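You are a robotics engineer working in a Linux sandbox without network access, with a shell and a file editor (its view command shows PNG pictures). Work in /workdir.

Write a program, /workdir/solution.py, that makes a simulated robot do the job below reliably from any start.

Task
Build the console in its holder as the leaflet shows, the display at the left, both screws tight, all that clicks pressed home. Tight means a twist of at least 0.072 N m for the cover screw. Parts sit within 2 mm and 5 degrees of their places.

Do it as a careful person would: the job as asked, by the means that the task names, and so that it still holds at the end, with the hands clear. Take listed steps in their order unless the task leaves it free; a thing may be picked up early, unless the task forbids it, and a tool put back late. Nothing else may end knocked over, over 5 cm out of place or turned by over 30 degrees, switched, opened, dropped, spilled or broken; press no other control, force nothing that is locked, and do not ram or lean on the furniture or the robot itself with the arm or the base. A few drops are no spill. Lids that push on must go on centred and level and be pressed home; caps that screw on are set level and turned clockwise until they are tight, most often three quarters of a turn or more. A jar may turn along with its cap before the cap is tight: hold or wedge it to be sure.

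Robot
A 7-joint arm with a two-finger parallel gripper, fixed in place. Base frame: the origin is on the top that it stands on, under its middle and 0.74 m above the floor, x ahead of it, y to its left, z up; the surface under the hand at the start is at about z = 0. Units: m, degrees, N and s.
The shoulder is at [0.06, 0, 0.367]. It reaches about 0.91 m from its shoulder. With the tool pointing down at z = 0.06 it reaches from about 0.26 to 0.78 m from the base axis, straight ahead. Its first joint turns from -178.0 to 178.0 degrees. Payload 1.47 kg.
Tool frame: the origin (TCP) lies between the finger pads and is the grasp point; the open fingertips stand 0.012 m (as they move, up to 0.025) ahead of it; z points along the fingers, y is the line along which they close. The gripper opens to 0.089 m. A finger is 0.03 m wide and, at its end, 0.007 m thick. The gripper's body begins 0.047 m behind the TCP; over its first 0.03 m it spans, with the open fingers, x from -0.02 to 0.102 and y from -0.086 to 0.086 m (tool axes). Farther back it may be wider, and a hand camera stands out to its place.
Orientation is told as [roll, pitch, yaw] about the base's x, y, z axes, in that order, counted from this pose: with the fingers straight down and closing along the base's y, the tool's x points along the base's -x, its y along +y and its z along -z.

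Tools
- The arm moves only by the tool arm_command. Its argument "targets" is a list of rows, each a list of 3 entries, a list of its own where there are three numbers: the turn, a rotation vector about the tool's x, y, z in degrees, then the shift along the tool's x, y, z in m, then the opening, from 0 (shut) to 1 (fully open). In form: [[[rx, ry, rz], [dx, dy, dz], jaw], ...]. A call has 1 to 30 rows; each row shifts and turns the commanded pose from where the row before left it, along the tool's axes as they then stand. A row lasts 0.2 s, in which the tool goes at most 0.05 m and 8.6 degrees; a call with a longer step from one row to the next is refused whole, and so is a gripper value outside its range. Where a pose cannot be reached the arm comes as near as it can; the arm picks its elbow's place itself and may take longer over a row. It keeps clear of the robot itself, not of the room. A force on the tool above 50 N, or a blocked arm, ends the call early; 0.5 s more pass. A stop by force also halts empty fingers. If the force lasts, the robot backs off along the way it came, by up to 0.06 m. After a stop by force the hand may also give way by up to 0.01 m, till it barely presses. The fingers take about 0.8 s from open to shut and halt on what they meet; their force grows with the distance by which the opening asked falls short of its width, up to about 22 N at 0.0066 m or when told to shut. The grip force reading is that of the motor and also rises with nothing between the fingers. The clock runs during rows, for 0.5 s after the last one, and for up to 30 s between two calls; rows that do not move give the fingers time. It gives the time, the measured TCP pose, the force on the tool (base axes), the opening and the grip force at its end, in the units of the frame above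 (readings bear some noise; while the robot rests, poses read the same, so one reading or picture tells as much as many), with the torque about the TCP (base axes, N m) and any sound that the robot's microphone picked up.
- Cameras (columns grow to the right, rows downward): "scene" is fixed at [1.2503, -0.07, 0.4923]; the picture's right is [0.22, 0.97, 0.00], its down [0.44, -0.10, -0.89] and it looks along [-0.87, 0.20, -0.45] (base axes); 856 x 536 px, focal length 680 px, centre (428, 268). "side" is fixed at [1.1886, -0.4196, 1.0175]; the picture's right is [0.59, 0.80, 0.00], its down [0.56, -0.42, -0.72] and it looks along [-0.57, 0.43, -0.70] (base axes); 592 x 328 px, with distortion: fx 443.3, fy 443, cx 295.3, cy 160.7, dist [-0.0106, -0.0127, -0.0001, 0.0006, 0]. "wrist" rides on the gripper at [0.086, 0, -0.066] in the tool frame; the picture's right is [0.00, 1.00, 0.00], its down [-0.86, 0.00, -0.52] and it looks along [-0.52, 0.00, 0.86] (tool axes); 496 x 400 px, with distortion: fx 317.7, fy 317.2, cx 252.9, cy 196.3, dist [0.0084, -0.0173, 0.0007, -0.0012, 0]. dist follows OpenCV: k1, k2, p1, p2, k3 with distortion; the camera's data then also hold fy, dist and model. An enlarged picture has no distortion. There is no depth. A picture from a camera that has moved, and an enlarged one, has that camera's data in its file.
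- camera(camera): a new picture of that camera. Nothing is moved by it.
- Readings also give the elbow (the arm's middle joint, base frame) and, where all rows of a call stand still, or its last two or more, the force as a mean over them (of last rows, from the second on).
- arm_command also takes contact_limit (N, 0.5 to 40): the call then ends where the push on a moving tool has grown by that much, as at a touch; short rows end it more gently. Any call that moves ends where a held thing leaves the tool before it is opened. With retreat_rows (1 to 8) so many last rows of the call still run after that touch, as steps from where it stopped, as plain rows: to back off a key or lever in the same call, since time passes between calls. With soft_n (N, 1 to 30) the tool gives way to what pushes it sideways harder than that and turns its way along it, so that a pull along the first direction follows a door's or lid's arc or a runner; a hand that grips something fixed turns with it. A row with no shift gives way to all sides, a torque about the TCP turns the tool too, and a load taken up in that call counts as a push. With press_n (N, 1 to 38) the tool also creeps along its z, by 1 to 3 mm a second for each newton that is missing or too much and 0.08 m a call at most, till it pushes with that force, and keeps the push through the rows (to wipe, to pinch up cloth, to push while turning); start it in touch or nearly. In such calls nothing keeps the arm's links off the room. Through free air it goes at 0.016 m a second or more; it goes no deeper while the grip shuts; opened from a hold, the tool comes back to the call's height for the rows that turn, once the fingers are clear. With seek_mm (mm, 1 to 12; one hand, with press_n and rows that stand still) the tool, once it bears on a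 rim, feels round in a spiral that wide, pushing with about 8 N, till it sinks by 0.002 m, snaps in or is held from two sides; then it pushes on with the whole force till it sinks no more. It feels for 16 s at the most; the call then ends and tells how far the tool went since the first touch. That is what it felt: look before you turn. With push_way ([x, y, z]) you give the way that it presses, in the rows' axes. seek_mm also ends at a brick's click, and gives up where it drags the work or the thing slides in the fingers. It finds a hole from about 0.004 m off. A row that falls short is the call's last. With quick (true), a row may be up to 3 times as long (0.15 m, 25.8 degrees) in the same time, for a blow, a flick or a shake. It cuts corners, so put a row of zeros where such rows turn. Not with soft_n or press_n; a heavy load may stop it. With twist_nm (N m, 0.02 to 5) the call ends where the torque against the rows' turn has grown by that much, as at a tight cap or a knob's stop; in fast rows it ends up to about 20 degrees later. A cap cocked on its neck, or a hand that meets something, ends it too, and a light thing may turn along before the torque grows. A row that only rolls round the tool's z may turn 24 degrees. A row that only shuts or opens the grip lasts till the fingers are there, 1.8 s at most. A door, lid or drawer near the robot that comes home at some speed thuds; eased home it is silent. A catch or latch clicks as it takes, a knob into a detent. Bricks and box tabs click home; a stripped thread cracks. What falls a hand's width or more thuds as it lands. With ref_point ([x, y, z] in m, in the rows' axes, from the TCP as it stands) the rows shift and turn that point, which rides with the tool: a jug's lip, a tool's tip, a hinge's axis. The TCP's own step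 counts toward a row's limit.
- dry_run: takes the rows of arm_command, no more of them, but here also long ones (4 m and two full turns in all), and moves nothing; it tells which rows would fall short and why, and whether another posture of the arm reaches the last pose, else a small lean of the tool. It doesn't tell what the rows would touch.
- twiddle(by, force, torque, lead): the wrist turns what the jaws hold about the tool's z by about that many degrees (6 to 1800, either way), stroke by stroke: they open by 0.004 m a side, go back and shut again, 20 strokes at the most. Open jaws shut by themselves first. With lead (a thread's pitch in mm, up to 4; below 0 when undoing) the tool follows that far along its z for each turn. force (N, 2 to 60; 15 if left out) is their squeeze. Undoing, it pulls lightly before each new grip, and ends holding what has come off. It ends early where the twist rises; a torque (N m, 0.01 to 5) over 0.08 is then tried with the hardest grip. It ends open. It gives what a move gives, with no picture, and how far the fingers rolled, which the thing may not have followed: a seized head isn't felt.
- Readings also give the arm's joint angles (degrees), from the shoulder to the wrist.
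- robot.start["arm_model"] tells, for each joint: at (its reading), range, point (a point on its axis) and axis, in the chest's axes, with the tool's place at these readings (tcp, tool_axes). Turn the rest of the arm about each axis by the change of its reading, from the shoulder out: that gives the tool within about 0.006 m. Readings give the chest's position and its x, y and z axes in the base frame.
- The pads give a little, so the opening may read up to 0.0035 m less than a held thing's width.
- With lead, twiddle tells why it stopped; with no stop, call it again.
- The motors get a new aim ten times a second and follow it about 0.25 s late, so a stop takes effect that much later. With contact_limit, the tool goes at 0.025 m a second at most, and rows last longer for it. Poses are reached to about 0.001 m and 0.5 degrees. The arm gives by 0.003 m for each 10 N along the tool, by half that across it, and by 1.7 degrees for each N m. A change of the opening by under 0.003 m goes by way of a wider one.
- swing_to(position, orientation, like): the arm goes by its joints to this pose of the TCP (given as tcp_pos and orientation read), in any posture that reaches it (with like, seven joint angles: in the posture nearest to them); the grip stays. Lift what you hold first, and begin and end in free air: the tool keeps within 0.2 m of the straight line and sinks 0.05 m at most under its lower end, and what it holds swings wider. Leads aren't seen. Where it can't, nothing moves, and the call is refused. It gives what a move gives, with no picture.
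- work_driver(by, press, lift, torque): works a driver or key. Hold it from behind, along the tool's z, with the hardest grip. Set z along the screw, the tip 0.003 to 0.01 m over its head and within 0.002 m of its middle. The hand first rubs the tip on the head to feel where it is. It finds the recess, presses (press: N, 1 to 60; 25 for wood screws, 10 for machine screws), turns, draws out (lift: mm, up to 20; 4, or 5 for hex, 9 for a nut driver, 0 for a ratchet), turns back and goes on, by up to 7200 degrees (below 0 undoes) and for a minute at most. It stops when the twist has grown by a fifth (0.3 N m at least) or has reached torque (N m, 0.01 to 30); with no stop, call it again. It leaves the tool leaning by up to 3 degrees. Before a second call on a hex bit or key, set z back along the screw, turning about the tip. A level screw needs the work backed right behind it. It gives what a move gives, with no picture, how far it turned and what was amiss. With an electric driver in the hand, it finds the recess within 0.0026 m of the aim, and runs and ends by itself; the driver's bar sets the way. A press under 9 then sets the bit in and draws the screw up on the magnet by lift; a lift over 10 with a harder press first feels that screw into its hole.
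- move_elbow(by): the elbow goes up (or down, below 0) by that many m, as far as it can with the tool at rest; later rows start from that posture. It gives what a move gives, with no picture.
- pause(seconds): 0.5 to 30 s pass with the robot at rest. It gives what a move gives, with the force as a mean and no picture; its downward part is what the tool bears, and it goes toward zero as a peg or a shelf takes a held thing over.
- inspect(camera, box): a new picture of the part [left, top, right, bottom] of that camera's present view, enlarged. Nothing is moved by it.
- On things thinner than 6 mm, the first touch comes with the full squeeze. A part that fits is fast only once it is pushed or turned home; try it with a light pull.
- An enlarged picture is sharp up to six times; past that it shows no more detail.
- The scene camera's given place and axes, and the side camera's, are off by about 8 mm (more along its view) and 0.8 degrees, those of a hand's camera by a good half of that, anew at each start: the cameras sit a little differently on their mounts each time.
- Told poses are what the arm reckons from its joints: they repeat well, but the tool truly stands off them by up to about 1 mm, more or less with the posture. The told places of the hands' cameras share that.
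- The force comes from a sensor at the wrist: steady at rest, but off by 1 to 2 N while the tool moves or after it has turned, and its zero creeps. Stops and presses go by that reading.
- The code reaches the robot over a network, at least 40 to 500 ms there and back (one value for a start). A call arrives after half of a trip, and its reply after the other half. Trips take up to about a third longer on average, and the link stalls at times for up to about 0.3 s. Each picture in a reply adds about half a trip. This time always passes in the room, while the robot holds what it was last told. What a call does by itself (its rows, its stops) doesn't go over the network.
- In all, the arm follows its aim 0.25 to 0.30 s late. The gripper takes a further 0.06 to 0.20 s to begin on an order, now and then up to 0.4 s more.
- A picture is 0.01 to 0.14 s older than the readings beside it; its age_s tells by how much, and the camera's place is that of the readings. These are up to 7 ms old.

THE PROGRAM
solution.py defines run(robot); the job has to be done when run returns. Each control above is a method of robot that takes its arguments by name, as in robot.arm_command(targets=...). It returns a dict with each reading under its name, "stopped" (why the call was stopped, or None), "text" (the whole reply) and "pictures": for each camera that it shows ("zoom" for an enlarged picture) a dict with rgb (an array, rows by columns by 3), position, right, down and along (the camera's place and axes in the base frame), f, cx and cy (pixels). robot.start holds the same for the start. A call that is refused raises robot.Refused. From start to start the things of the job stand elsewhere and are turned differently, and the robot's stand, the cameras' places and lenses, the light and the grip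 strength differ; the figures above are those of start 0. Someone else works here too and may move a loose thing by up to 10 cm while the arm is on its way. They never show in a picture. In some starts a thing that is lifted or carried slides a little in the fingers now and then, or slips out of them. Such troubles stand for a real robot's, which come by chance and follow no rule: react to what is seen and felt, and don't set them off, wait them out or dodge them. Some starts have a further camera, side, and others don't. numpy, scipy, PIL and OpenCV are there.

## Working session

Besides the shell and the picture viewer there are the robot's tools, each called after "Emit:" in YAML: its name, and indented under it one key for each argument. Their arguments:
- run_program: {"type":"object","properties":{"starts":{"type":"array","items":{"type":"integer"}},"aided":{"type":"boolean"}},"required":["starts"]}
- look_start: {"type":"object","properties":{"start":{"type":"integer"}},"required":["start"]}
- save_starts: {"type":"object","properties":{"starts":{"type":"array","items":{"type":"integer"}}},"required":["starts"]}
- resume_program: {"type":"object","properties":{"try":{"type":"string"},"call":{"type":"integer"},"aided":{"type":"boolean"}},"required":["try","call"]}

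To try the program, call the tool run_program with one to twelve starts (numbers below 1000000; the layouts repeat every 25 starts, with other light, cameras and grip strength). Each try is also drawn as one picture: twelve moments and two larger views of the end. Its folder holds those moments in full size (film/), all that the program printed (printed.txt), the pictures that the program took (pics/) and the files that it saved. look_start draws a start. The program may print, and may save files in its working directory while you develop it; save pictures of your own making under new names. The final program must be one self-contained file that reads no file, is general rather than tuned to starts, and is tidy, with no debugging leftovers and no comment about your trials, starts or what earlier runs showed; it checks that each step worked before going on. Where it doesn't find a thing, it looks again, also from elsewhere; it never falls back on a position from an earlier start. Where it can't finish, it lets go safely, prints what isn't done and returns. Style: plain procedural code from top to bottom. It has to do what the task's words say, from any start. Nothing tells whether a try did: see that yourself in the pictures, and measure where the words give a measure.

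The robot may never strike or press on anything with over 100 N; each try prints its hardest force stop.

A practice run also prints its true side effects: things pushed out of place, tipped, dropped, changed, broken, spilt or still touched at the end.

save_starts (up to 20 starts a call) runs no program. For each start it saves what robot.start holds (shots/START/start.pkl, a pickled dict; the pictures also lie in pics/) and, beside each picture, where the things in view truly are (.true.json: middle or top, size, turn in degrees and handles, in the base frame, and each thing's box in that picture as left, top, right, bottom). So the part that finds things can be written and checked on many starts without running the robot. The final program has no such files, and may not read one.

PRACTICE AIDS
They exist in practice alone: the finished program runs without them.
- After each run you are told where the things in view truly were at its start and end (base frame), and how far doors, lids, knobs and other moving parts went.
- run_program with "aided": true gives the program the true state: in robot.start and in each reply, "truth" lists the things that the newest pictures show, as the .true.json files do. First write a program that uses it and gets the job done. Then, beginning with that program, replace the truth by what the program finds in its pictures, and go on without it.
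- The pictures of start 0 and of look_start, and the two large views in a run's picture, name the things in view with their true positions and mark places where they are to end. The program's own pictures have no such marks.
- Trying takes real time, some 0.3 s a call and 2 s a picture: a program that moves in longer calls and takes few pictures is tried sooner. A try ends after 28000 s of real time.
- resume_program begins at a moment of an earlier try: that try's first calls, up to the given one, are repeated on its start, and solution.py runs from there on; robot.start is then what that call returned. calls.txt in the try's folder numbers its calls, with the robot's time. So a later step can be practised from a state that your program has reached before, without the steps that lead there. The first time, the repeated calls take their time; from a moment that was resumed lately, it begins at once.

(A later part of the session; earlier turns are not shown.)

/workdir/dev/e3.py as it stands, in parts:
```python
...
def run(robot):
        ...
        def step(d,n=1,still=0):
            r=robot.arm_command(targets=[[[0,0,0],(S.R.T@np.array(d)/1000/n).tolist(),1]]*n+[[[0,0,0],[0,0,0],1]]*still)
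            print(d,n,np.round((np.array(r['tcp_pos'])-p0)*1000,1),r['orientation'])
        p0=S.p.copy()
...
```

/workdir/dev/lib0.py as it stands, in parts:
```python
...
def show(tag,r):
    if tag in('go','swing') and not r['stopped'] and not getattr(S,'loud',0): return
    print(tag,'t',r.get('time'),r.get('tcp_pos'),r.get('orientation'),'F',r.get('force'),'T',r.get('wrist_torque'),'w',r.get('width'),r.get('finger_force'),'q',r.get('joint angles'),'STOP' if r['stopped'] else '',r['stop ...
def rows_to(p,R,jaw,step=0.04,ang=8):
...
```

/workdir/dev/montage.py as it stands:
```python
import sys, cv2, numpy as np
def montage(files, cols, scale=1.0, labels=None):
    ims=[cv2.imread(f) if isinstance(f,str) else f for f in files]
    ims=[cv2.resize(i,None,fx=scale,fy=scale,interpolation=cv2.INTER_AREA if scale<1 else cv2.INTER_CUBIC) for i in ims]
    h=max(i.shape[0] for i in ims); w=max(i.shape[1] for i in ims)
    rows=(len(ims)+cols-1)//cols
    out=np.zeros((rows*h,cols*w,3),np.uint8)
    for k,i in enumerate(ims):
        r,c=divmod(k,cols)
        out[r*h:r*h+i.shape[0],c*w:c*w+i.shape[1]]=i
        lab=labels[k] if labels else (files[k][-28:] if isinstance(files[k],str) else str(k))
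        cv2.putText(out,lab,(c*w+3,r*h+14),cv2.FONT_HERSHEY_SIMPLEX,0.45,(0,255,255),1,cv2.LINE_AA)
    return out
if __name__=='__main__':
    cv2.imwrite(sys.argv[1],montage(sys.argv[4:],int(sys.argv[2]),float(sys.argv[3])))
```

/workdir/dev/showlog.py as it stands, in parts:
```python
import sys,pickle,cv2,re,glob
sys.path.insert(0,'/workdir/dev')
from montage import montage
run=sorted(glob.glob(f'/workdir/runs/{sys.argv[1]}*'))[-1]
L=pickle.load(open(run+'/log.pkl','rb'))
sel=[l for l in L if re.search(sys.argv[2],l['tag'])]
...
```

```bash
mkdir -p /workdir/src && cd /workdir && cat > src/a_head.py <<'E'
"""Builds the console in its holder, step by step as the leaflet shows.

Lengths are in millimetres and angles in degrees. A pose is a 4 x 4 matrix. A part's own
frame has its origin in the middle of its foot, with x along the console, toward its right.
"""
import cv2
import numpy as np
from scipy.spatial.transform import Rotation


# ---------------------------------------------------------------- poses

def shift(x=0.0, y=0.0, z=0.0):
    pose = np.eye(4)
    pose[:3, 3] = x, y, z
    return pose


def turn(x=0.0, y=0.0, z=0.0):
    pose = np.eye(4)
    pose[:3, :3] = cv2.Rodrigues(np.radians([float(x), float(y), float(z)]))[0]
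    return pose


def upright(x, y, z=0.0, yaw=0.0):
    return shift(x, y, z) @ turn(z=yaw)


def inverse(pose):
    back = np.eye(4)
    back[:3, :3] = pose[:3, :3].T
    back[:3, 3] = -pose[:3, :3].T @ pose[:3, 3]
    return back


def apply(pose, points):
    return np.asarray(points, float) @ pose[:3, :3].T + pose[:3, 3]


def from_six(six):
    return shift(*six[:3]) @ turn(*six[3:])


def to_six(pose):
    return np.r_[pose[:3, 3], Rotation.from_matrix(pose[:3, :3]).as_rotvec(degrees=True)]


def yaw_of(pose):
    return np.degrees(np.arctan2(pose[1, 0], pose[0, 0]))


def tilt_of(pose):
    return np.degrees(np.arccos(np.clip(pose[2, 2], -1, 1)))


def wrap(angle, period=360.0):
    return (angle + period / 2) % period - period / 2


def length(vector):
    return np.linalg.norm(vector, axis=-1)

E
cat > src/b_shape.py <<'E'

# ---------------------------------------------------------------- shapes
# A shape is a list of items: edges that show in a picture ("edge"), round posts whose
# flanks show ("post"), and convex solids that hide what is behind them ("solid").

def line(a, b, gap=1.5):
    a, b = np.array(a, float), np.array(b, float)
    count = max(2, int(round(length(b - a) / gap)))
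    points = a + np.outer((np.arange(count) + 0.5) / count, b - a)
    return [("edge", points, np.tile((b - a) / length(b - a), (count, 1)))]


def rectangle(x, y, z, long, wide, gap=1.5):
    corners = [(x + i * long / 2, y + j * wide / 2, z) for i, j in ((-1, -1), (1, -1), (1, 1), (-1, 1))]
    return sum((line(corners[i - 1], corners[i], gap) for i in range(4)), [])


def circle(x, y, z, radius, count=32):
    angle = (np.arange(count) + 0.5) * 2 * np.pi / count
    cos, sin = np.cos(angle), np.sin(angle)
    return [("edge", np.c_[x + radius * cos, y + radius * sin, z + 0 * cos], np.c_[-sin, cos, 0 * cos])]


def solid_box(x, y, low, high, long, wide):
    limits = [x + long / 2, y + wide / 2, high, long / 2 - x, wide / 2 - y, -low]
    return [("solid", np.r_[np.eye(3), -np.eye(3)], np.array(limits, float))]


def solid_round(x, y, low, high, radius):
    angle = np.arange(20) * np.pi / 10
    normals = np.r_[np.c_[np.cos(angle), np.sin(angle), 0 * angle], [[0, 0, 1], [0, 0, -1]]]
    return [("solid", normals, np.r_[normals[:20] @ [x, y, 0] + 0.987 * radius, high, -low])]


def block(x, y, low, high, long, wide, gap=1.5):
    items = rectangle(x, y, low, long, wide, gap) + rectangle(x, y, high, long, wide, gap)
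    for i, j in ((-1, -1), (1, -1), (1, 1), (-1, 1)):
        items += line((x + i * long / 2, y + j * wide / 2, low), (x + i * long / 2, y + j * wide / 2, high), gap)
    return items + solid_box(x, y, low, high, long, wide)


def post(x, y, low, high, radius, count=8):
    heights = low + (high - low) * (np.arange(count) + 0.5) / count
    return [("post", np.array([x, y, radius], float), heights)] + solid_round(x, y, low, high, radius)

E
cat > src/d_fit.py <<'E'

# ---------------------------------------------------------------- fitting shapes to pictures

def make_view(picture):
    """A picture without distortion, with its camera's pose as it was told."""
    rgb, f, fy = picture["rgb"], picture["f"], picture.get("fy", picture["f"])
    centre = np.array([picture["cx"], picture["cy"]]) - 0.5
    if np.any(picture.get("dist", 0)):
        lens = np.array([[f, 0, centre[0]], [0, fy, centre[1]], [0, 0, 1]])
        maps = cv2.initUndistortRectifyMap(lens, np.array(picture["dist"], float), None, lens,
                                           rgb.shape[1::-1], cv2.CV_32FC1)
        rgb = cv2.remap(rgb, *maps, cv2.INTER_CUBIC, borderMode=cv2.BORDER_REPLICATE)
    pose = shift(*1000 * np.array(picture["position"]))
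    pose[:3, :3] = Rotation.from_matrix(np.c_[picture["right"], picture["down"], picture["along"]]).as_matrix()
    return {"rgb": rgb, "tone": np.log(rgb.astype(np.float32) + 40), "f": np.array([f, fy]),
            "centre": centre, "told": pose, "pose": pose, "hiders": []}


def pixels(view, points):
    local = (np.asarray(points, float) - view["pose"][:3, 3]) @ view["pose"][:3, :3]
    return view["centre"] + view["f"] * local[..., :2] / np.maximum(local[..., 2:], 1.0)


def on_level(view, uv, height):
    """Where the rays through these pixels meet a level plane."""
    flat = (np.asarray(uv, float) - view["centre"]) / view["f"]
    rays = np.concatenate([flat, np.ones_like(flat[..., :1])], -1) @ view["pose"][:3, :3].T
    eye = view["pose"][:3, 3]
    return eye + rays * (height - eye[2]) / np.minimum(rays[..., 2:], -1e-3)


def inside(view, uv, margin=2):
    rows, columns = view["rgb"].shape[:2]
    return np.all((uv > margin) & (uv < np.array([columns, rows]) - 1 - margin), -1)


def sample(image, uv):
    uv = np.asarray(uv, np.float32)
    grid = uv.reshape(len(uv), -1, 2)
    values = cv2.remap(image, grid[..., 0], grid[..., 1], cv2.INTER_LINEAR, borderMode=cv2.BORDER_REPLICATE)
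    return values.reshape(uv.shape[:-1] + image.shape[2:])


def hidden(points, eye, things):
    """Which points lie behind a solid of these (shape, pose) pairs, seen from the eye."""
    covered = np.zeros(len(points), bool)
    for shape, pose in things:
        back = inverse(pose)
        local = apply(back, points)
        rays = apply(back, eye) - local
        for kind, normals, limits in shape:
            if kind == "solid":
                rate = rays @ normals.T + 1e-9
                cut = (limits - 0.12 - local @ normals.T) / rate
                covered |= np.where(rate < 0, cut, 0).max(1, initial=0) < np.where(rate > 0, cut, 1).min(1, initial=1)
    return covered


def outline(shape, pose, view, others=()):
    """Points on the edges that the view can show, and the edges' directions, in the shape's frame."""
    eye = apply(inverse(pose), view["pose"][:3, 3])
    points, ways = [], []
    for kind, first, second in shape:
        if kind == "edge":
            points.append(first)
            ways.append(second)
        elif kind == "post" and length(eye[:2] - first[:2]) > 1.5 * first[2]:
            toward = eye[:2] - first[:2]
            for side in (-1, 1):
                angle = np.arctan2(toward[1], toward[0]) + side * np.arccos(first[2] / length(toward))
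                flank = first[:2] + first[2] * np.array([np.cos(angle), np.sin(angle)])
                points.append(np.c_[np.tile(flank, (len(second), 1)), second])
                ways.append(np.tile([0.0, 0.0, 1.0], (len(second), 1)))
    points, ways = np.concatenate(points), np.concatenate(ways)
    keep = inside(view, pixels(view, apply(pose, points)), 4)
    keep &= np.abs(np.sum(ways * (eye - points), 1)) < 0.985 * length(eye - points)
    points, ways = points[keep], ways[keep]
    keep = ~hidden(apply(pose, points), view["pose"][:3, 3], [(shape, pose), *view["hiders"], *others])
    return points[keep], ways[keep]


def drawn(view, pose, points, ways):
    """The pixels of edge points, and the edges' normals in the picture."""
    uv = pixels(view, apply(pose, points))
    along = pixels(view, apply(pose, points + 0.1 * ways)) - uv
    return uv, along[:, ::-1] * [1, -1] / (length(along)[:, None] + 1e-12)


def nearest_edges(view, uv, normals, reach):
    """How far along each normal the likeliest edge lies (pixels), and how clear it is (0 to 1)."""
    steps = np.arange(-np.ceil(reach) - 2, np.ceil(reach) + 2.1, 0.5)
    sideways = (normals[:, ::-1] * [1, -1])[:, None, None] * np.array([-2.0, -1.0, 0.0, 1.0, 2.0])[:, None]
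    profile = sample(view["tone"], uv[:, None, None] + normals[:, None, None] * steps[:, None, None] + sideways).mean(2)
    slope = length(profile[:, 4:] + profile[:, 3:-1] - profile[:, 1:-3] - profile[:, :-4]) / 3
    before, middle, after, steps = slope[:, :-2], slope[:, 1:-1], slope[:, 2:], steps[3:-3]
    clear = middle ** 2 / (middle ** 2 + 0.025 ** 2)
    merit = (middle >= before) * (middle > after) * clear * middle ** 0.3 * np.exp(-(steps / reach) ** 2)
    best = np.arange(len(uv)), merit.argmax(1)
    bend = np.minimum(before[best] - 2 * middle[best] + after[best], -1e-9)
    found = merit[best] > 0
    return (steps[best[1]] + 0.25 * (before[best] - after[best]) / bend) * found, clear[best] * found


def pixel_rates(view, pose, points, frame):
    """How the points' pixels move as the shape shifts along, and turns about, the frame's axes."""
    local = apply(inverse(frame) @ pose, points)
    uv = pixels(view, apply(frame, local))
    return np.stack([(pixels(view, apply(frame @ from_six(0.01 * unit), local)) - uv) / 0.01
                     for unit in np.eye(6)], -1)


def scale_at(view, point):
    """Pixels to the millimetre at a point."""
    return view["f"][0] / max(1.0, (point - view["pose"][:3, 3]) @ view["pose"][:3, 2])


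def refine(shape, pose, views, spread, frame=None, reach=0.8, others=(), expected=None):
    """Draws a shape onto the nearest edges of the views.

    spread tells how far it may be from the expected pose along and about the frame's axes.
    Returns the pose and the share of its outline that lies on edges.
    """
    frame = pose if frame is None else frame
    stiffness = 1 / np.maximum(np.array(spread, float), 1e-4) ** 2
    expected = pose if expected is None else expected
    share, seen = 0.0, []
    for index, narrowing in enumerate((1, 1, 0.7, 0.5, 0.35, 0.25, 0.2, 0.2)):
        if index in (0, 3):
            seen = [(view, *outline(shape, pose, view, others)) for view in views]
            seen = [entry for entry in seen if len(entry[1]) >= 8]
            if not seen:
                return pose, 0.0
        matrix = np.diag(stiffness)
        pull = -stiffness * to_six(inverse(frame) @ pose @ inverse(expected) @ frame)
        hits = []
        for view, points, ways in seen:
            uv, normals = drawn(view, pose, points, ways)
            scale = scale_at(view, apply(pose, points.mean(0)))
            width = max(1.6, 0.16 * scale, reach * narrowing * scale)
            offset, clear = nearest_edges(view, uv, normals, width)
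            rates = np.einsum("ni,nij->nj", normals, pixel_rates(view, pose, points, frame))
            weight = clear * np.maximum(0, 1 - (offset / (1.1 * width)) ** 2) ** 2 / (0.8 + 0.06 * scale) ** 2
            matrix += rates.T @ (rates * weight[:, None])
            pull += rates.T @ (offset * weight)
            hits.append((np.abs(offset) < max(0.9, 0.14 * scale)) * np.minimum(1, 1.6 * clear))
        pose = frame @ from_six(np.linalg.solve(matrix, pull)) @ inverse(frame) @ pose
        share = np.concatenate(hits).mean()
    return pose, share


def edge_maps(view, shrink):
    """How clear an edge is at each pixel of the shrunk picture, for each of twelve directions."""
    if ("maps", shrink) not in view:
        tone = cv2.resize(view["tone"], None, fx=1 / shrink, fy=1 / shrink, interpolation=cv2.INTER_AREA)
        tone = cv2.GaussianBlur(tone, (0, 0), 0.6)
        tone -= 0.8 * cv2.GaussianBlur(tone, (0, 0), 3.0)
        du, dv = cv2.Sobel(tone, -1, 1, 0, scale=0.125), cv2.Sobel(tone, -1, 0, 1, scale=0.125)
        uu, uv, vv = (du * du).sum(2), (du * dv).sum(2), (dv * dv).sum(2)
        floor = 0.02 ** 2 + 0.5 * cv2.GaussianBlur(uu + vv, (0, 0), 2.0)
        maps = []
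        for angle in np.arange(12) * np.pi / 12:
            cos, sin = float(np.cos(angle)), float(np.sin(angle))
            power = uu * cos * cos + 2 * uv * cos * sin + vv * sin * sin
            clear = cv2.GaussianBlur(power / (power + floor) * (power / (uu + vv + 1e-9)) ** 4, (0, 0), 0.7)
            maps.append(np.pad(clear, 1))
        view["maps", shrink] = np.array(maps)
    return view["maps", shrink]


def search(shape, poses, view, spans, frame=None, others=(), grain=0.5):
    """Tries each pose at every shift within the spans along the frame's axes; gives the best and its merit."""
    axes = np.eye(4) if frame is None else frame
    best = poses[0], 0.0
    for pose in poses:
        points, ways = outline(shape, pose, view, others)
        if len(points) < 8:
            continue
        thinned = np.linspace(0, len(points) - 1, min(len(points), 240)).astype(int)
        points, ways = points[thinned], ways[thinned]
        scale = scale_at(view, apply(pose, points.mean(0)))
        shrink = int(np.clip(round(grain * scale), 1, 8))
        step = shrink / scale
        maps = edge_maps(view, shrink)
        grid = np.meshgrid(*[np.arange(-int(span / step), int(span / step) + 1) * step for span in spans])
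        shifts = np.stack(grid, -1).reshape(-1, 3).astype(np.float32)
        uv, normals = drawn(view, pose, points, ways)
        direction = np.round(np.arctan2(normals[:, 1], normals[:, 0]) * 12 / np.pi).astype(int) % 12
        local = apply(inverse(view["pose"]) @ pose, points).astype(np.float32)
        moves = (shifts @ (view["pose"][:3, :3].T @ axes[:3, :3]).T).astype(np.float32)
        origin, f = (view["centre"] + 0.5) / shrink + 1, view["f"] / shrink
        merit = np.zeros(len(shifts), np.float32)
        for point, layer in zip(local, direction):
            depth = moves[:, 2] + point[2]
            column = np.clip(origin[0] + f[0] * (moves[:, 0] + point[0]) / depth, 0, maps.shape[2] - 1)
            row = np.clip(origin[1] + f[1] * (moves[:, 1] + point[1]) / depth, 0, maps.shape[1] - 1)
            merit += maps[layer][row.astype(int), column.astype(int)]
        merit /= len(points) + 10
        if merit.max() > best[1]:
            best = shift(*axes[:3, :3] @ shifts[merit.argmax()]) @ pose, float(merit.max())
    return best

E
cat > dev/vis.py <<'E'
import sys,pickle,glob,re,time
sys.path.insert(0,'/workdir/dev')
from montage import montage
for f in ('a_head','b_shape','d_fit'): exec(open(f'/workdir/src/{f}.py').read())
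np.set_printoptions(precision=2,suppress=True,linewidth=170)
DOWN=np.diag([-1.,1,-1,1])
def tcp_of(r):
    T=shift(*1000*np.array(r['tcp_pos'])); T[:3,:3]=Rotation.from_euler('xyz',r['orientation'],degrees=True).as_matrix(); return T@DOWN
def load(run,pat,cam='wrist'):
    out=[]
    for l in pickle.load(open(sorted(glob.glob(f'/workdir/runs/{run}*'))[-1]+'/log.pkl','rb')):
        if l['cam']==cam and re.search(pat,l['tag']):
            v=make_view(l['pic']); v['tag']=l['tag']; v['tcp']=tcp_of(l['state']); v['state']=l['state']; v['truth']=l['truth']; out.append(v)
    return out
def overlay(view,things,k=2,gamma=0.7,others=()):
    im=cv2.resize((255*(view['rgb'][:,:,::-1]/255.)**gamma).astype(np.uint8),None,fx=k,fy=k,interpolation=cv2.INTER_CUBIC)
    for i,(shape,pose) in enumerate(things):
        P,W=outline(shape,pose,view,others)
        if len(P)==0: continue
        uv,n=drawn(view,pose,P,W)
        for p in uv: cv2.circle(im,tuple(int(round(x*16)) for x in (p+0.5)*k-0.5),14,[(0,0,255),(0,255,255),(255,0,255)][i%3],-1,cv2.LINE_AA,4)
    return im
def ortho(view,frame,z,x0,x1,y0,y1,k=8,gamma=0.6):
    X,Y=np.meshgrid(np.arange(x0,x1,1/k),np.arange(y1,y0,-1/k))
    im=sample(view['rgb'][:,:,::-1].copy(),pixels(view,apply(frame,np.stack([X,Y,0*X+z],-1))))
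    im=(255*(im/255.)**gamma).astype(np.uint8)
    for x in range(int(np.ceil(x0/5))*5,int(x1),5):
        for y in range(int(np.ceil(y0/5))*5,int(y1),5): cv2.circle(im,(int((x-x0)*k),int((y1-y)*k)),1,(0,0,255),-1)
        if x%10==0: cv2.putText(im,str(x),(int((x-x0)*k)-10,im.shape[0]-3),0,0.4,(0,255,255))
    for y in range(int(np.ceil(y0/10))*10,int(y1),10): cv2.putText(im,str(y),(0,int((y1-y)*k)+4),0,0.4,(0,255,255))
    return im
def save(ims,cols,scale=1,name='m1',labels=None): cv2.imwrite(f'/workdir/view/{name}.jpg',montage(ims,cols,scale,labels),[1,90])
def all_points(shape,pose,view):
    eye=apply(inverse(pose),view['pose'][:3,3]); P=[];W=[]
    for kind,a,b in shape:
        if kind=='edge': P.append(a);W.append(b)
        elif kind=='post':
            t=eye[:2]-a[:2]
            for s in(-1,1):
                an=np.arctan2(t[1],t[0])+s*np.arccos(min(1,a[2]/length(t)))
                P.append(np.c_[np.tile(a[:2]+a[2]*np.array([np.cos(an),np.sin(an)]),(len(b),1)),b]);W.append(np.tile([0,0,1.],(len(b),1)))
    return np.concatenate(P),np.concatenate(W)
_line=line
def bundle(build,x0,sig,reaches,verbose=True):
    """build(x dict)-> list of (shape,pose,view)"""
    global line
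    counts=[];ctr=[0]
    def line(a,b,gap=1.5):
        L=length(np.array(b,float)-np.array(a,float))
        if ctr[0]>=len(counts): counts.append(max(2,int(round(L/gap))))
        n=counts[ctr[0]];ctr[0]+=1
        return _line(a,b,L/n)
    keys=list(x0); x=np.array([x0[k] for k in keys],float); xp=x.copy(); s=np.array([sig.get(k,sig['*']) for k in keys])
    def B(x):
        ctr[0]=0; return build(dict(zip(keys,x)))
    for reach in reaches:
        obs=[];J=[];r=[];w=[]
        for shape,pose,view in B(x):
            P,W=all_points(shape,pose,view); eye=apply(inverse(pose),view['pose'][:3,3])
            k=inside(view,pixels(view,apply(pose,P)),5)&~hidden(apply(pose,P),view['pose'][:3,3],[(shape,pose)]+view['hiders'])&(np.abs(np.sum(W*(eye-P),1))<0.985*length(eye-P))
            if k.sum()<3: obs.append(None); continue
            uv,n=drawn(view,pose,P[k],W[k]); sc=scale_at(view,apply(pose,P[k].mean(0))); wd=max(1.6,reach*sc)
            o,c=nearest_edges(view,uv,n,wd); obs.append((k,uv,n,sc)); r.append(o/sc); w.append(c*np.maximum(0,1-(o/1.1/wd)**2)**2)
        for i in range(len(x)):
            d=x.copy();d[i]+=0.01
            J.append(np.concatenate([((pixels(view,apply(pose,all_points(shape,pose,view)[0][o[0]]))-o[1])*o[2]).sum(1)/o[3]/0.01 for (shape,pose,view),o in zip(B(d),obs) if o is not None]))
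        J=np.array(J).T;r=np.concatenate(r);w0=np.concatenate(w);w=w0/0.2**2
        H=J.T@(J*w[:,None])+np.diag(1/s**2)
        x=x+np.linalg.solve(H,J.T@(w*r)-(x-xp)/s**2)
    sd=np.sqrt(np.diag(np.linalg.inv(H)))
    line=_line
    if verbose: print('rms %.3f inl %.2f'%(np.sqrt((w*r*r).sum()/w.sum()),w0.mean()),' '.join(f'{k}={v:.2f}'+(f'(±{e:.1f})' if e>0.15 else '') for k,v,e in zip(keys,x,sd) if not k.startswith('_')))
    return dict(zip(keys,x))
E
cat > dev/t1.py <<'E'
exec(open('/workdir/dev/vis.py').read())
V=load('006_start8','holder|again|full')
H=upright(458.8,122.1,0,44.5)
print([v['tag'] for v in V])
ims=[ortho(v,H,8,-170 if v['tag'][-1]=='0' else 90,-90 if v['tag'][-1]=='0' else 170,-55,55,5,1) for v in V if 'holder' in v['tag']]
save(ims,4)
E
python3 dev/t1.py
```

```text
['holder_0_0', 'holder_0_1', 'holder_1_0', 'full', 'fullz', 'again', 'holder_1_1', 'holder_2_0', 'holder_2_1', 'holder_3_0', 'holder_3_1']
```

View /workdir/view/m1.jpg

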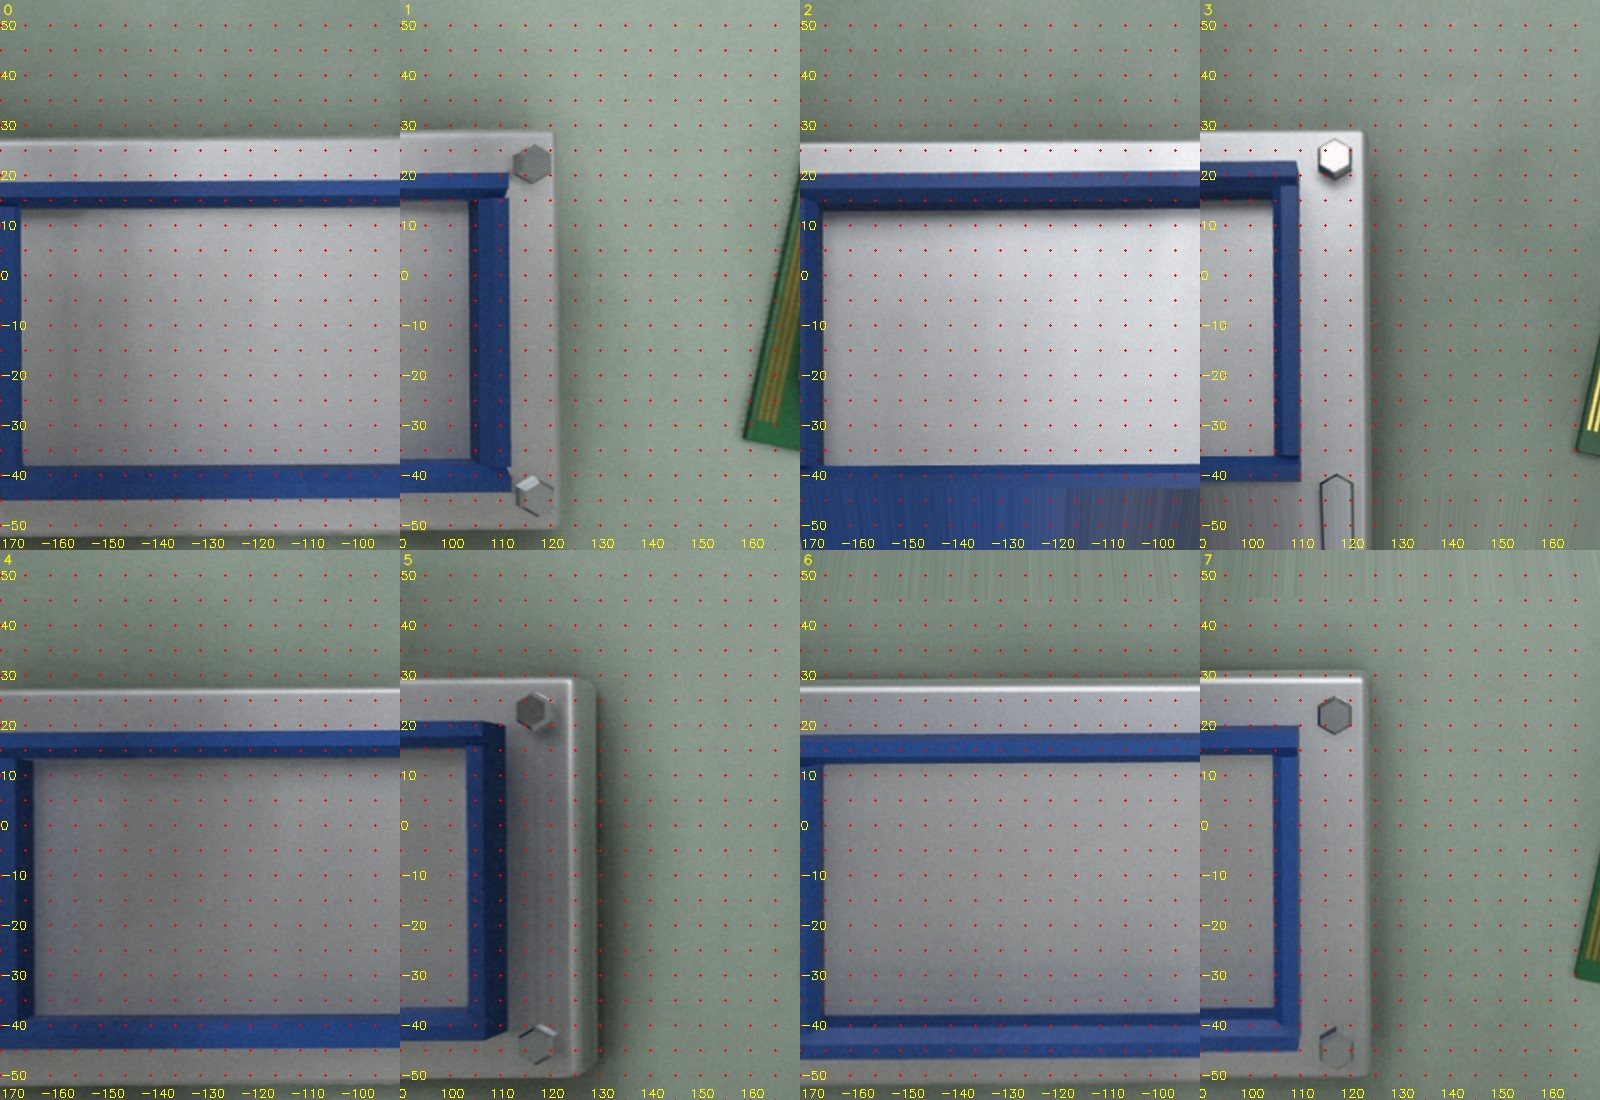

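```bash
cd /workdir && cat > dev/t2.py <<'E'
exec(open('/workdir/dev/vis.py').read())
MOUNT=shift(86.3,0,-66.1); a=np.arcsin(0.5167); MOUNT[:3,:3]=np.c_[[0,1,0],[-np.cos(a),0,-np.sin(a)],[-np.sin(a),0,np.cos(a)]]
def holder(p):
    L,W,t,z0,z1,c,cz=p['L'],p['W'],p['t'],p['z0'],p['z0']+p['h'],p['c'],p['cz']
    s=rectangle(0,0,z0,L,W)+rectangle(0,0,z1-cz,L,W)+rectangle(0,0,z0,L+2*t,W+2*t)+rectangle(0,0,z1,L+2*t,W+2*t)+rectangle(0,0,z1,L+2*c,W+2*c)
    for i in(-1,1):
        s+=solid_box(i*(L+t)/2,0,0,z1-cz,t,W+2*t)+solid_box(0,i*(W+t)/2,0,z1-cz,L+2*t,t)
        s+=solid_box(i*(L+t+c)/2,0,0,z1,t-c,W+2*t)+solid_box(0,i*(W+t+c)/2,0,z1,L+2*t,t-c)
    return s
dims=dict(L=271,W=53,t=4.2,z0=8,h=5,c=1.5,cz=1.5)
for run,H0 in (('006_start8',upright(458.8,122.1,0,44.5)@shift(-30,-11)),('006_start3',upright(470,-113,0,134.5))):
    V=load(run,'holder')
    for v in V:
        T,m=search(holder(dims),[H0@turn(z=a) for a in(-2,-1,0,1,2)],v,(25,25,0),grain=0.8)
        T,sh=refine(holder(dims),T,[v],(5,5,5,.01,.01,3),reach=1.5); v['T']=T
        e=apply(T,[-135 if v['tag'][-1]=='0' else 135,0,0])
        print(v['tag'],e,round(yaw_of(T),2),round(m,2),round(sh,2),to_six(inverse(v['tcp'])@v['told']@inverse(MOUNT)))
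    from scipy.optimize import least_squares
    for mode in('told','tcp'):
        base=[v['told'] if mode=='told' else v['tcp']@MOUNT for v in V]
        def res(x):
            r=[]
            for v,b in zip(V,base):
                P=np.array([[sx*(-1 if v['tag'][-1]=='0' else 1),sy,10] for sx in(135,90) for sy in(-27,27)])
                r.append(apply(b@from_six(x[:6])@inverse(v['told'])@v['T'],P)-apply(upright(*x[6:]),P))
            return np.r_[np.ravel(r),x[:3]/10,x[3:6],x[8]*3]
        x=least_squares(res,np.r_[np.zeros(6),H0[:3,3],yaw_of(H0)],loss='soft_l1',f_scale=0.5).x
        def build(p):
            H=upright(p['x'],p['y'],0,p['yaw']); s=holder(p)
            return [(s,H,dict(v,pose=b@from_six([p[k] for k in('cx','cy','cz_','rx','ry','rz')]))) for v,b in zip(V,base)]
        x0=dict(dims,x=x[6],y=x[7],yaw=x[9],**dict(zip(('cx','cy','cz_','rx','ry','rz'),x[:6])))
        print(mode); p=bundle(build,x0,{'*':3,'z0':0.3},[1.5,1.5,1,1,.7,.7,.5,.5])
        for s,H,v in build(p):
            e=[-135 if v['tag'][-1]=='0' else 135,0,0]
            T,sh=refine(s,H,[v],(5,5,.001,.001,.001,3),reach=1.5); print('  ',(apply(T,e)-apply(H,e))[:2],round(yaw_of(T)-yaw_of(H),2),round(sh,2),end=';')
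        print()
E
python3 dev/t2.py
```

```text
holder_0_0 [348.67  -3.96  -0.76] 44.79 0.45 0.54 [ 1.46  1.87  0.19  0.06 -0.04 -0.09]
holder_0_1 [540.38 186.77  -0.34] 44.85 0.44 0.63 [ 0.93  1.04 -0.34  0.04 -0.17 -0.04]
holder_1_0 [349.29  -2.44  -1.62] 44.87 0.44 0.63 [-1.46  1.31  0.14  0.07 -0.01 -0.07]
holder_1_1 [541.17 188.26   0.06] 44.89 0.48 0.53 [-1.01  0.76 -0.4   0.17 -0.04 -0.03]
holder_2_0 [350.87  -1.95  -1.12] 44.84 0.43 0.61 [-1.33 -0.83  0.47 -0.08  0.08 -0.02]
holder_2_1 [541.5  188.37  -0.46] 44.92 0.52 0.72 [-1.01 -0.88 -0.66  0.03  0.16 -0.05]
holder_3_0 [350.18  -2.59  -0.35] 44.84 0.5 0.56 [ 1.13 -0.57 -0.24 -0.12 -0.09 -0.03]
holder_3_1 [541.25 188.2    0.55] 44.81 0.53 0.56 [ 1.45 -1.09 -0.29 -0.12 -0.06 -0.06]
told
rms 0.121 inl 0.79 L=270.92 W=52.89 t=4.95 z0=8.03(±0.3) h=5.79 c=1.97 cz=2.18 x=445.21 y=91.84 yaw=44.91 cx=-0.34 cy=0.52(±0.2) cz_=-4.16(±0.3) rx=-0.16 ry=0.13 rz=-0.05
   [-0.52 -0.47] 0.01 0.94;   [ 0.14 -0.13] 0.04 0.91;   [ 0.   -0.15] 0.04 0.99;   [-0.07  0.21] 0.02 0.83;   [0.27 0.27] -0.01 0.9;   [-0.18 -0.08] 0.04 0.89;   [-0.03  0.03] -0.02 0.99;   [ 0.04 -0.03] 0.08 0.89;
tcp
rms 0.137 inl 0.71 L=270.97 W=52.76 t=4.94 z0=7.98(±0.3) h=5.76 c=1.95 cz=2.15 x=446.67 y=91.72 yaw=44.97 cx=-0.25 cy=0.38(±0.2) cz_=-3.61(±0.3) rx=-0.26 ry=0.23 rz=-0.14
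   [ 0.16 -0.01] -0.03 0.94;   [-0.24  0.03] 0.04 0.91;   [-0.1  -0.08] 0.01 0.98;   [-0.62 -0.18] 0.05 0.84;   [0.01 0.05] 0.05 0.88;   [ 0.16 -0.13] 0.04 0.9;   [-0.04 -0.  ] 0.04 0.99;   [ 0.75 -0.18] 0.08 0.9;
holder_0_0 [ 569.49 -220.04   -0.36] 135.61 0.44 0.37 [ 1.18  0.94 -0.2  -0.01  0.04 -0.04]
holder_0_1 [377.71 -28.74  -0.57] 134.74 0.39 0.53 [ 1.45  1.08 -0.31 -0.02 -0.07 -0.04]
holder_1_0 [ 575.31 -218.88   -0.46] 134.74 0.51 0.52 [-0.7   1.29 -0.56 -0.02 -0.01 -0.03]
holder_1_1 [383.12 -27.08  -0.71] 134.73 0.45 0.53 [-1.68  1.57 -0.34  0.13  0.    0.03]
holder_2_0 [ 568.68 -209.89   -0.03] 134.81 0.45 0.51 [-1.48 -1.07 -0.54  0.01 -0.1   0.03]
holder_2_1 [380.99 -21.97  -0.38] 134.8 0.47 0.49 [-1.55 -0.82 -0.16  0.01 -0.01  0.01]
holder_3_0 [ 565.67 -217.93   -0.36] 134.78 0.5 0.48 [ 1.27 -1.26 -0.27  0.07 -0.05  0.04]
holder_3_1 [374.27 -25.69  -1.69] 134.79 0.49 0.5 [ 0.74 -1.2  -0.89 -0.06 -0.03 -0.1 ]
told
rms 0.147 inl 0.52 L=271.23 W=52.70 t=5.30 z0=7.90(±0.3) h=0.30 c=1.69 cz=0.22 x=474.23 y=-122.04 yaw=135.02 cx=-2.33 cy=1.02(±0.2) cz_=3.06(±0.3) rx=0.00 ry=-0.41 rz=-0.36
   [-0.08 -0.04] -0.03 0.4;   [ 0.42 -0.31] -0.05 0.44;   [ 0.5  -0.56] -0.03 0.86;   [ 0.02 -0.  ] -0.08 0.75;   [-0.4   0.07] 0.0 0.41;   [-0.06  0.2 ] -0.04 0.48;   [ 0.42 -0.42] 0.03 0.77;   [ 0.04 -0.06] -0.09 0.87;
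tcp
rms 0.161 inl 0.51 L=271.26 W=52.38 t=5.17 z0=8.33(±0.3) h=2.34 c=1.72 cz=0.55 x=474.40 y=-120.13 yaw=134.83 cx=-3.11 cy=-2.83(±0.2) cz_=1.62(±0.3) rx=-1.74 ry=-0.06 rz=-0.20
   [0.08 0.09] -0.14 0.45;   [ 0.44 -0.1 ] -0.17 0.42;   [ 0.25 -0.25] 0.04 0.7;   [-0.02 -0.08] 0.03 0.81;   [ 0.16 -0.24] 0.07 0.33;   [0.44 0.55] -0.17 0.46;   [-0.13  0.02] 0.09 0.7;   [0.06 0.12] 0.07 0.44;
```

```bash
cd /workdir && cat >> dev/vis.py <<'E'
D8=from_six([-0.34,0.52,-4.16,-0.16,0.13,-0.05])
def part8(name):
    V=load('005',name+'_[0-9]')
    for v in V: v['pose']=v['told']@D8
    t=[t for t in V[0]['truth'] if t['name']==name][0]
    return V,upright(1000*t['centre'][0],1000*t['centre'][1],0,t['yaw'])
E
cat > dev/t1.py <<'E'
exec(open('/workdir/dev/vis.py').read())
ims=[]
def pick(V,t): return [v for v in V if v['tag'].endswith(t)][0]
V,T=part8('console shell')
ims+=[ortho(pick(V,'1_0'),T,6,-145,-65,-32,32,7),ortho(pick(V,'1_1'),T,6,-55,25,-32,32,7),ortho(pick(V,'1_2'),T,6,65,145,-32,32,7)]
V,T=part8('console cover')
ims+=[ortho(pick(V,'1_0'),T,20,-130,-50,-32,32,7),ortho(pick(V,'1_1'),T,20,-25,55,-32,32,7),ortho(pick(V,'1_2'),T,20,62,142,-32,32,7)]
V,T=part8('key board')
ims+=[ortho(pick(V,'1_0'),T,1.6,-60,20,-32,32,7,1),ortho(pick(V,'1_1'),T,1.6,-20,60,-32,32,7,1)]
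V,T=part8('display board')
ims+=[ortho(pick(V,'3_0'),T,1.6,-47,47,-32,32,6,1)]
save(ims,3)
E
python3 dev/t1.py
```

```text
(no output)
```

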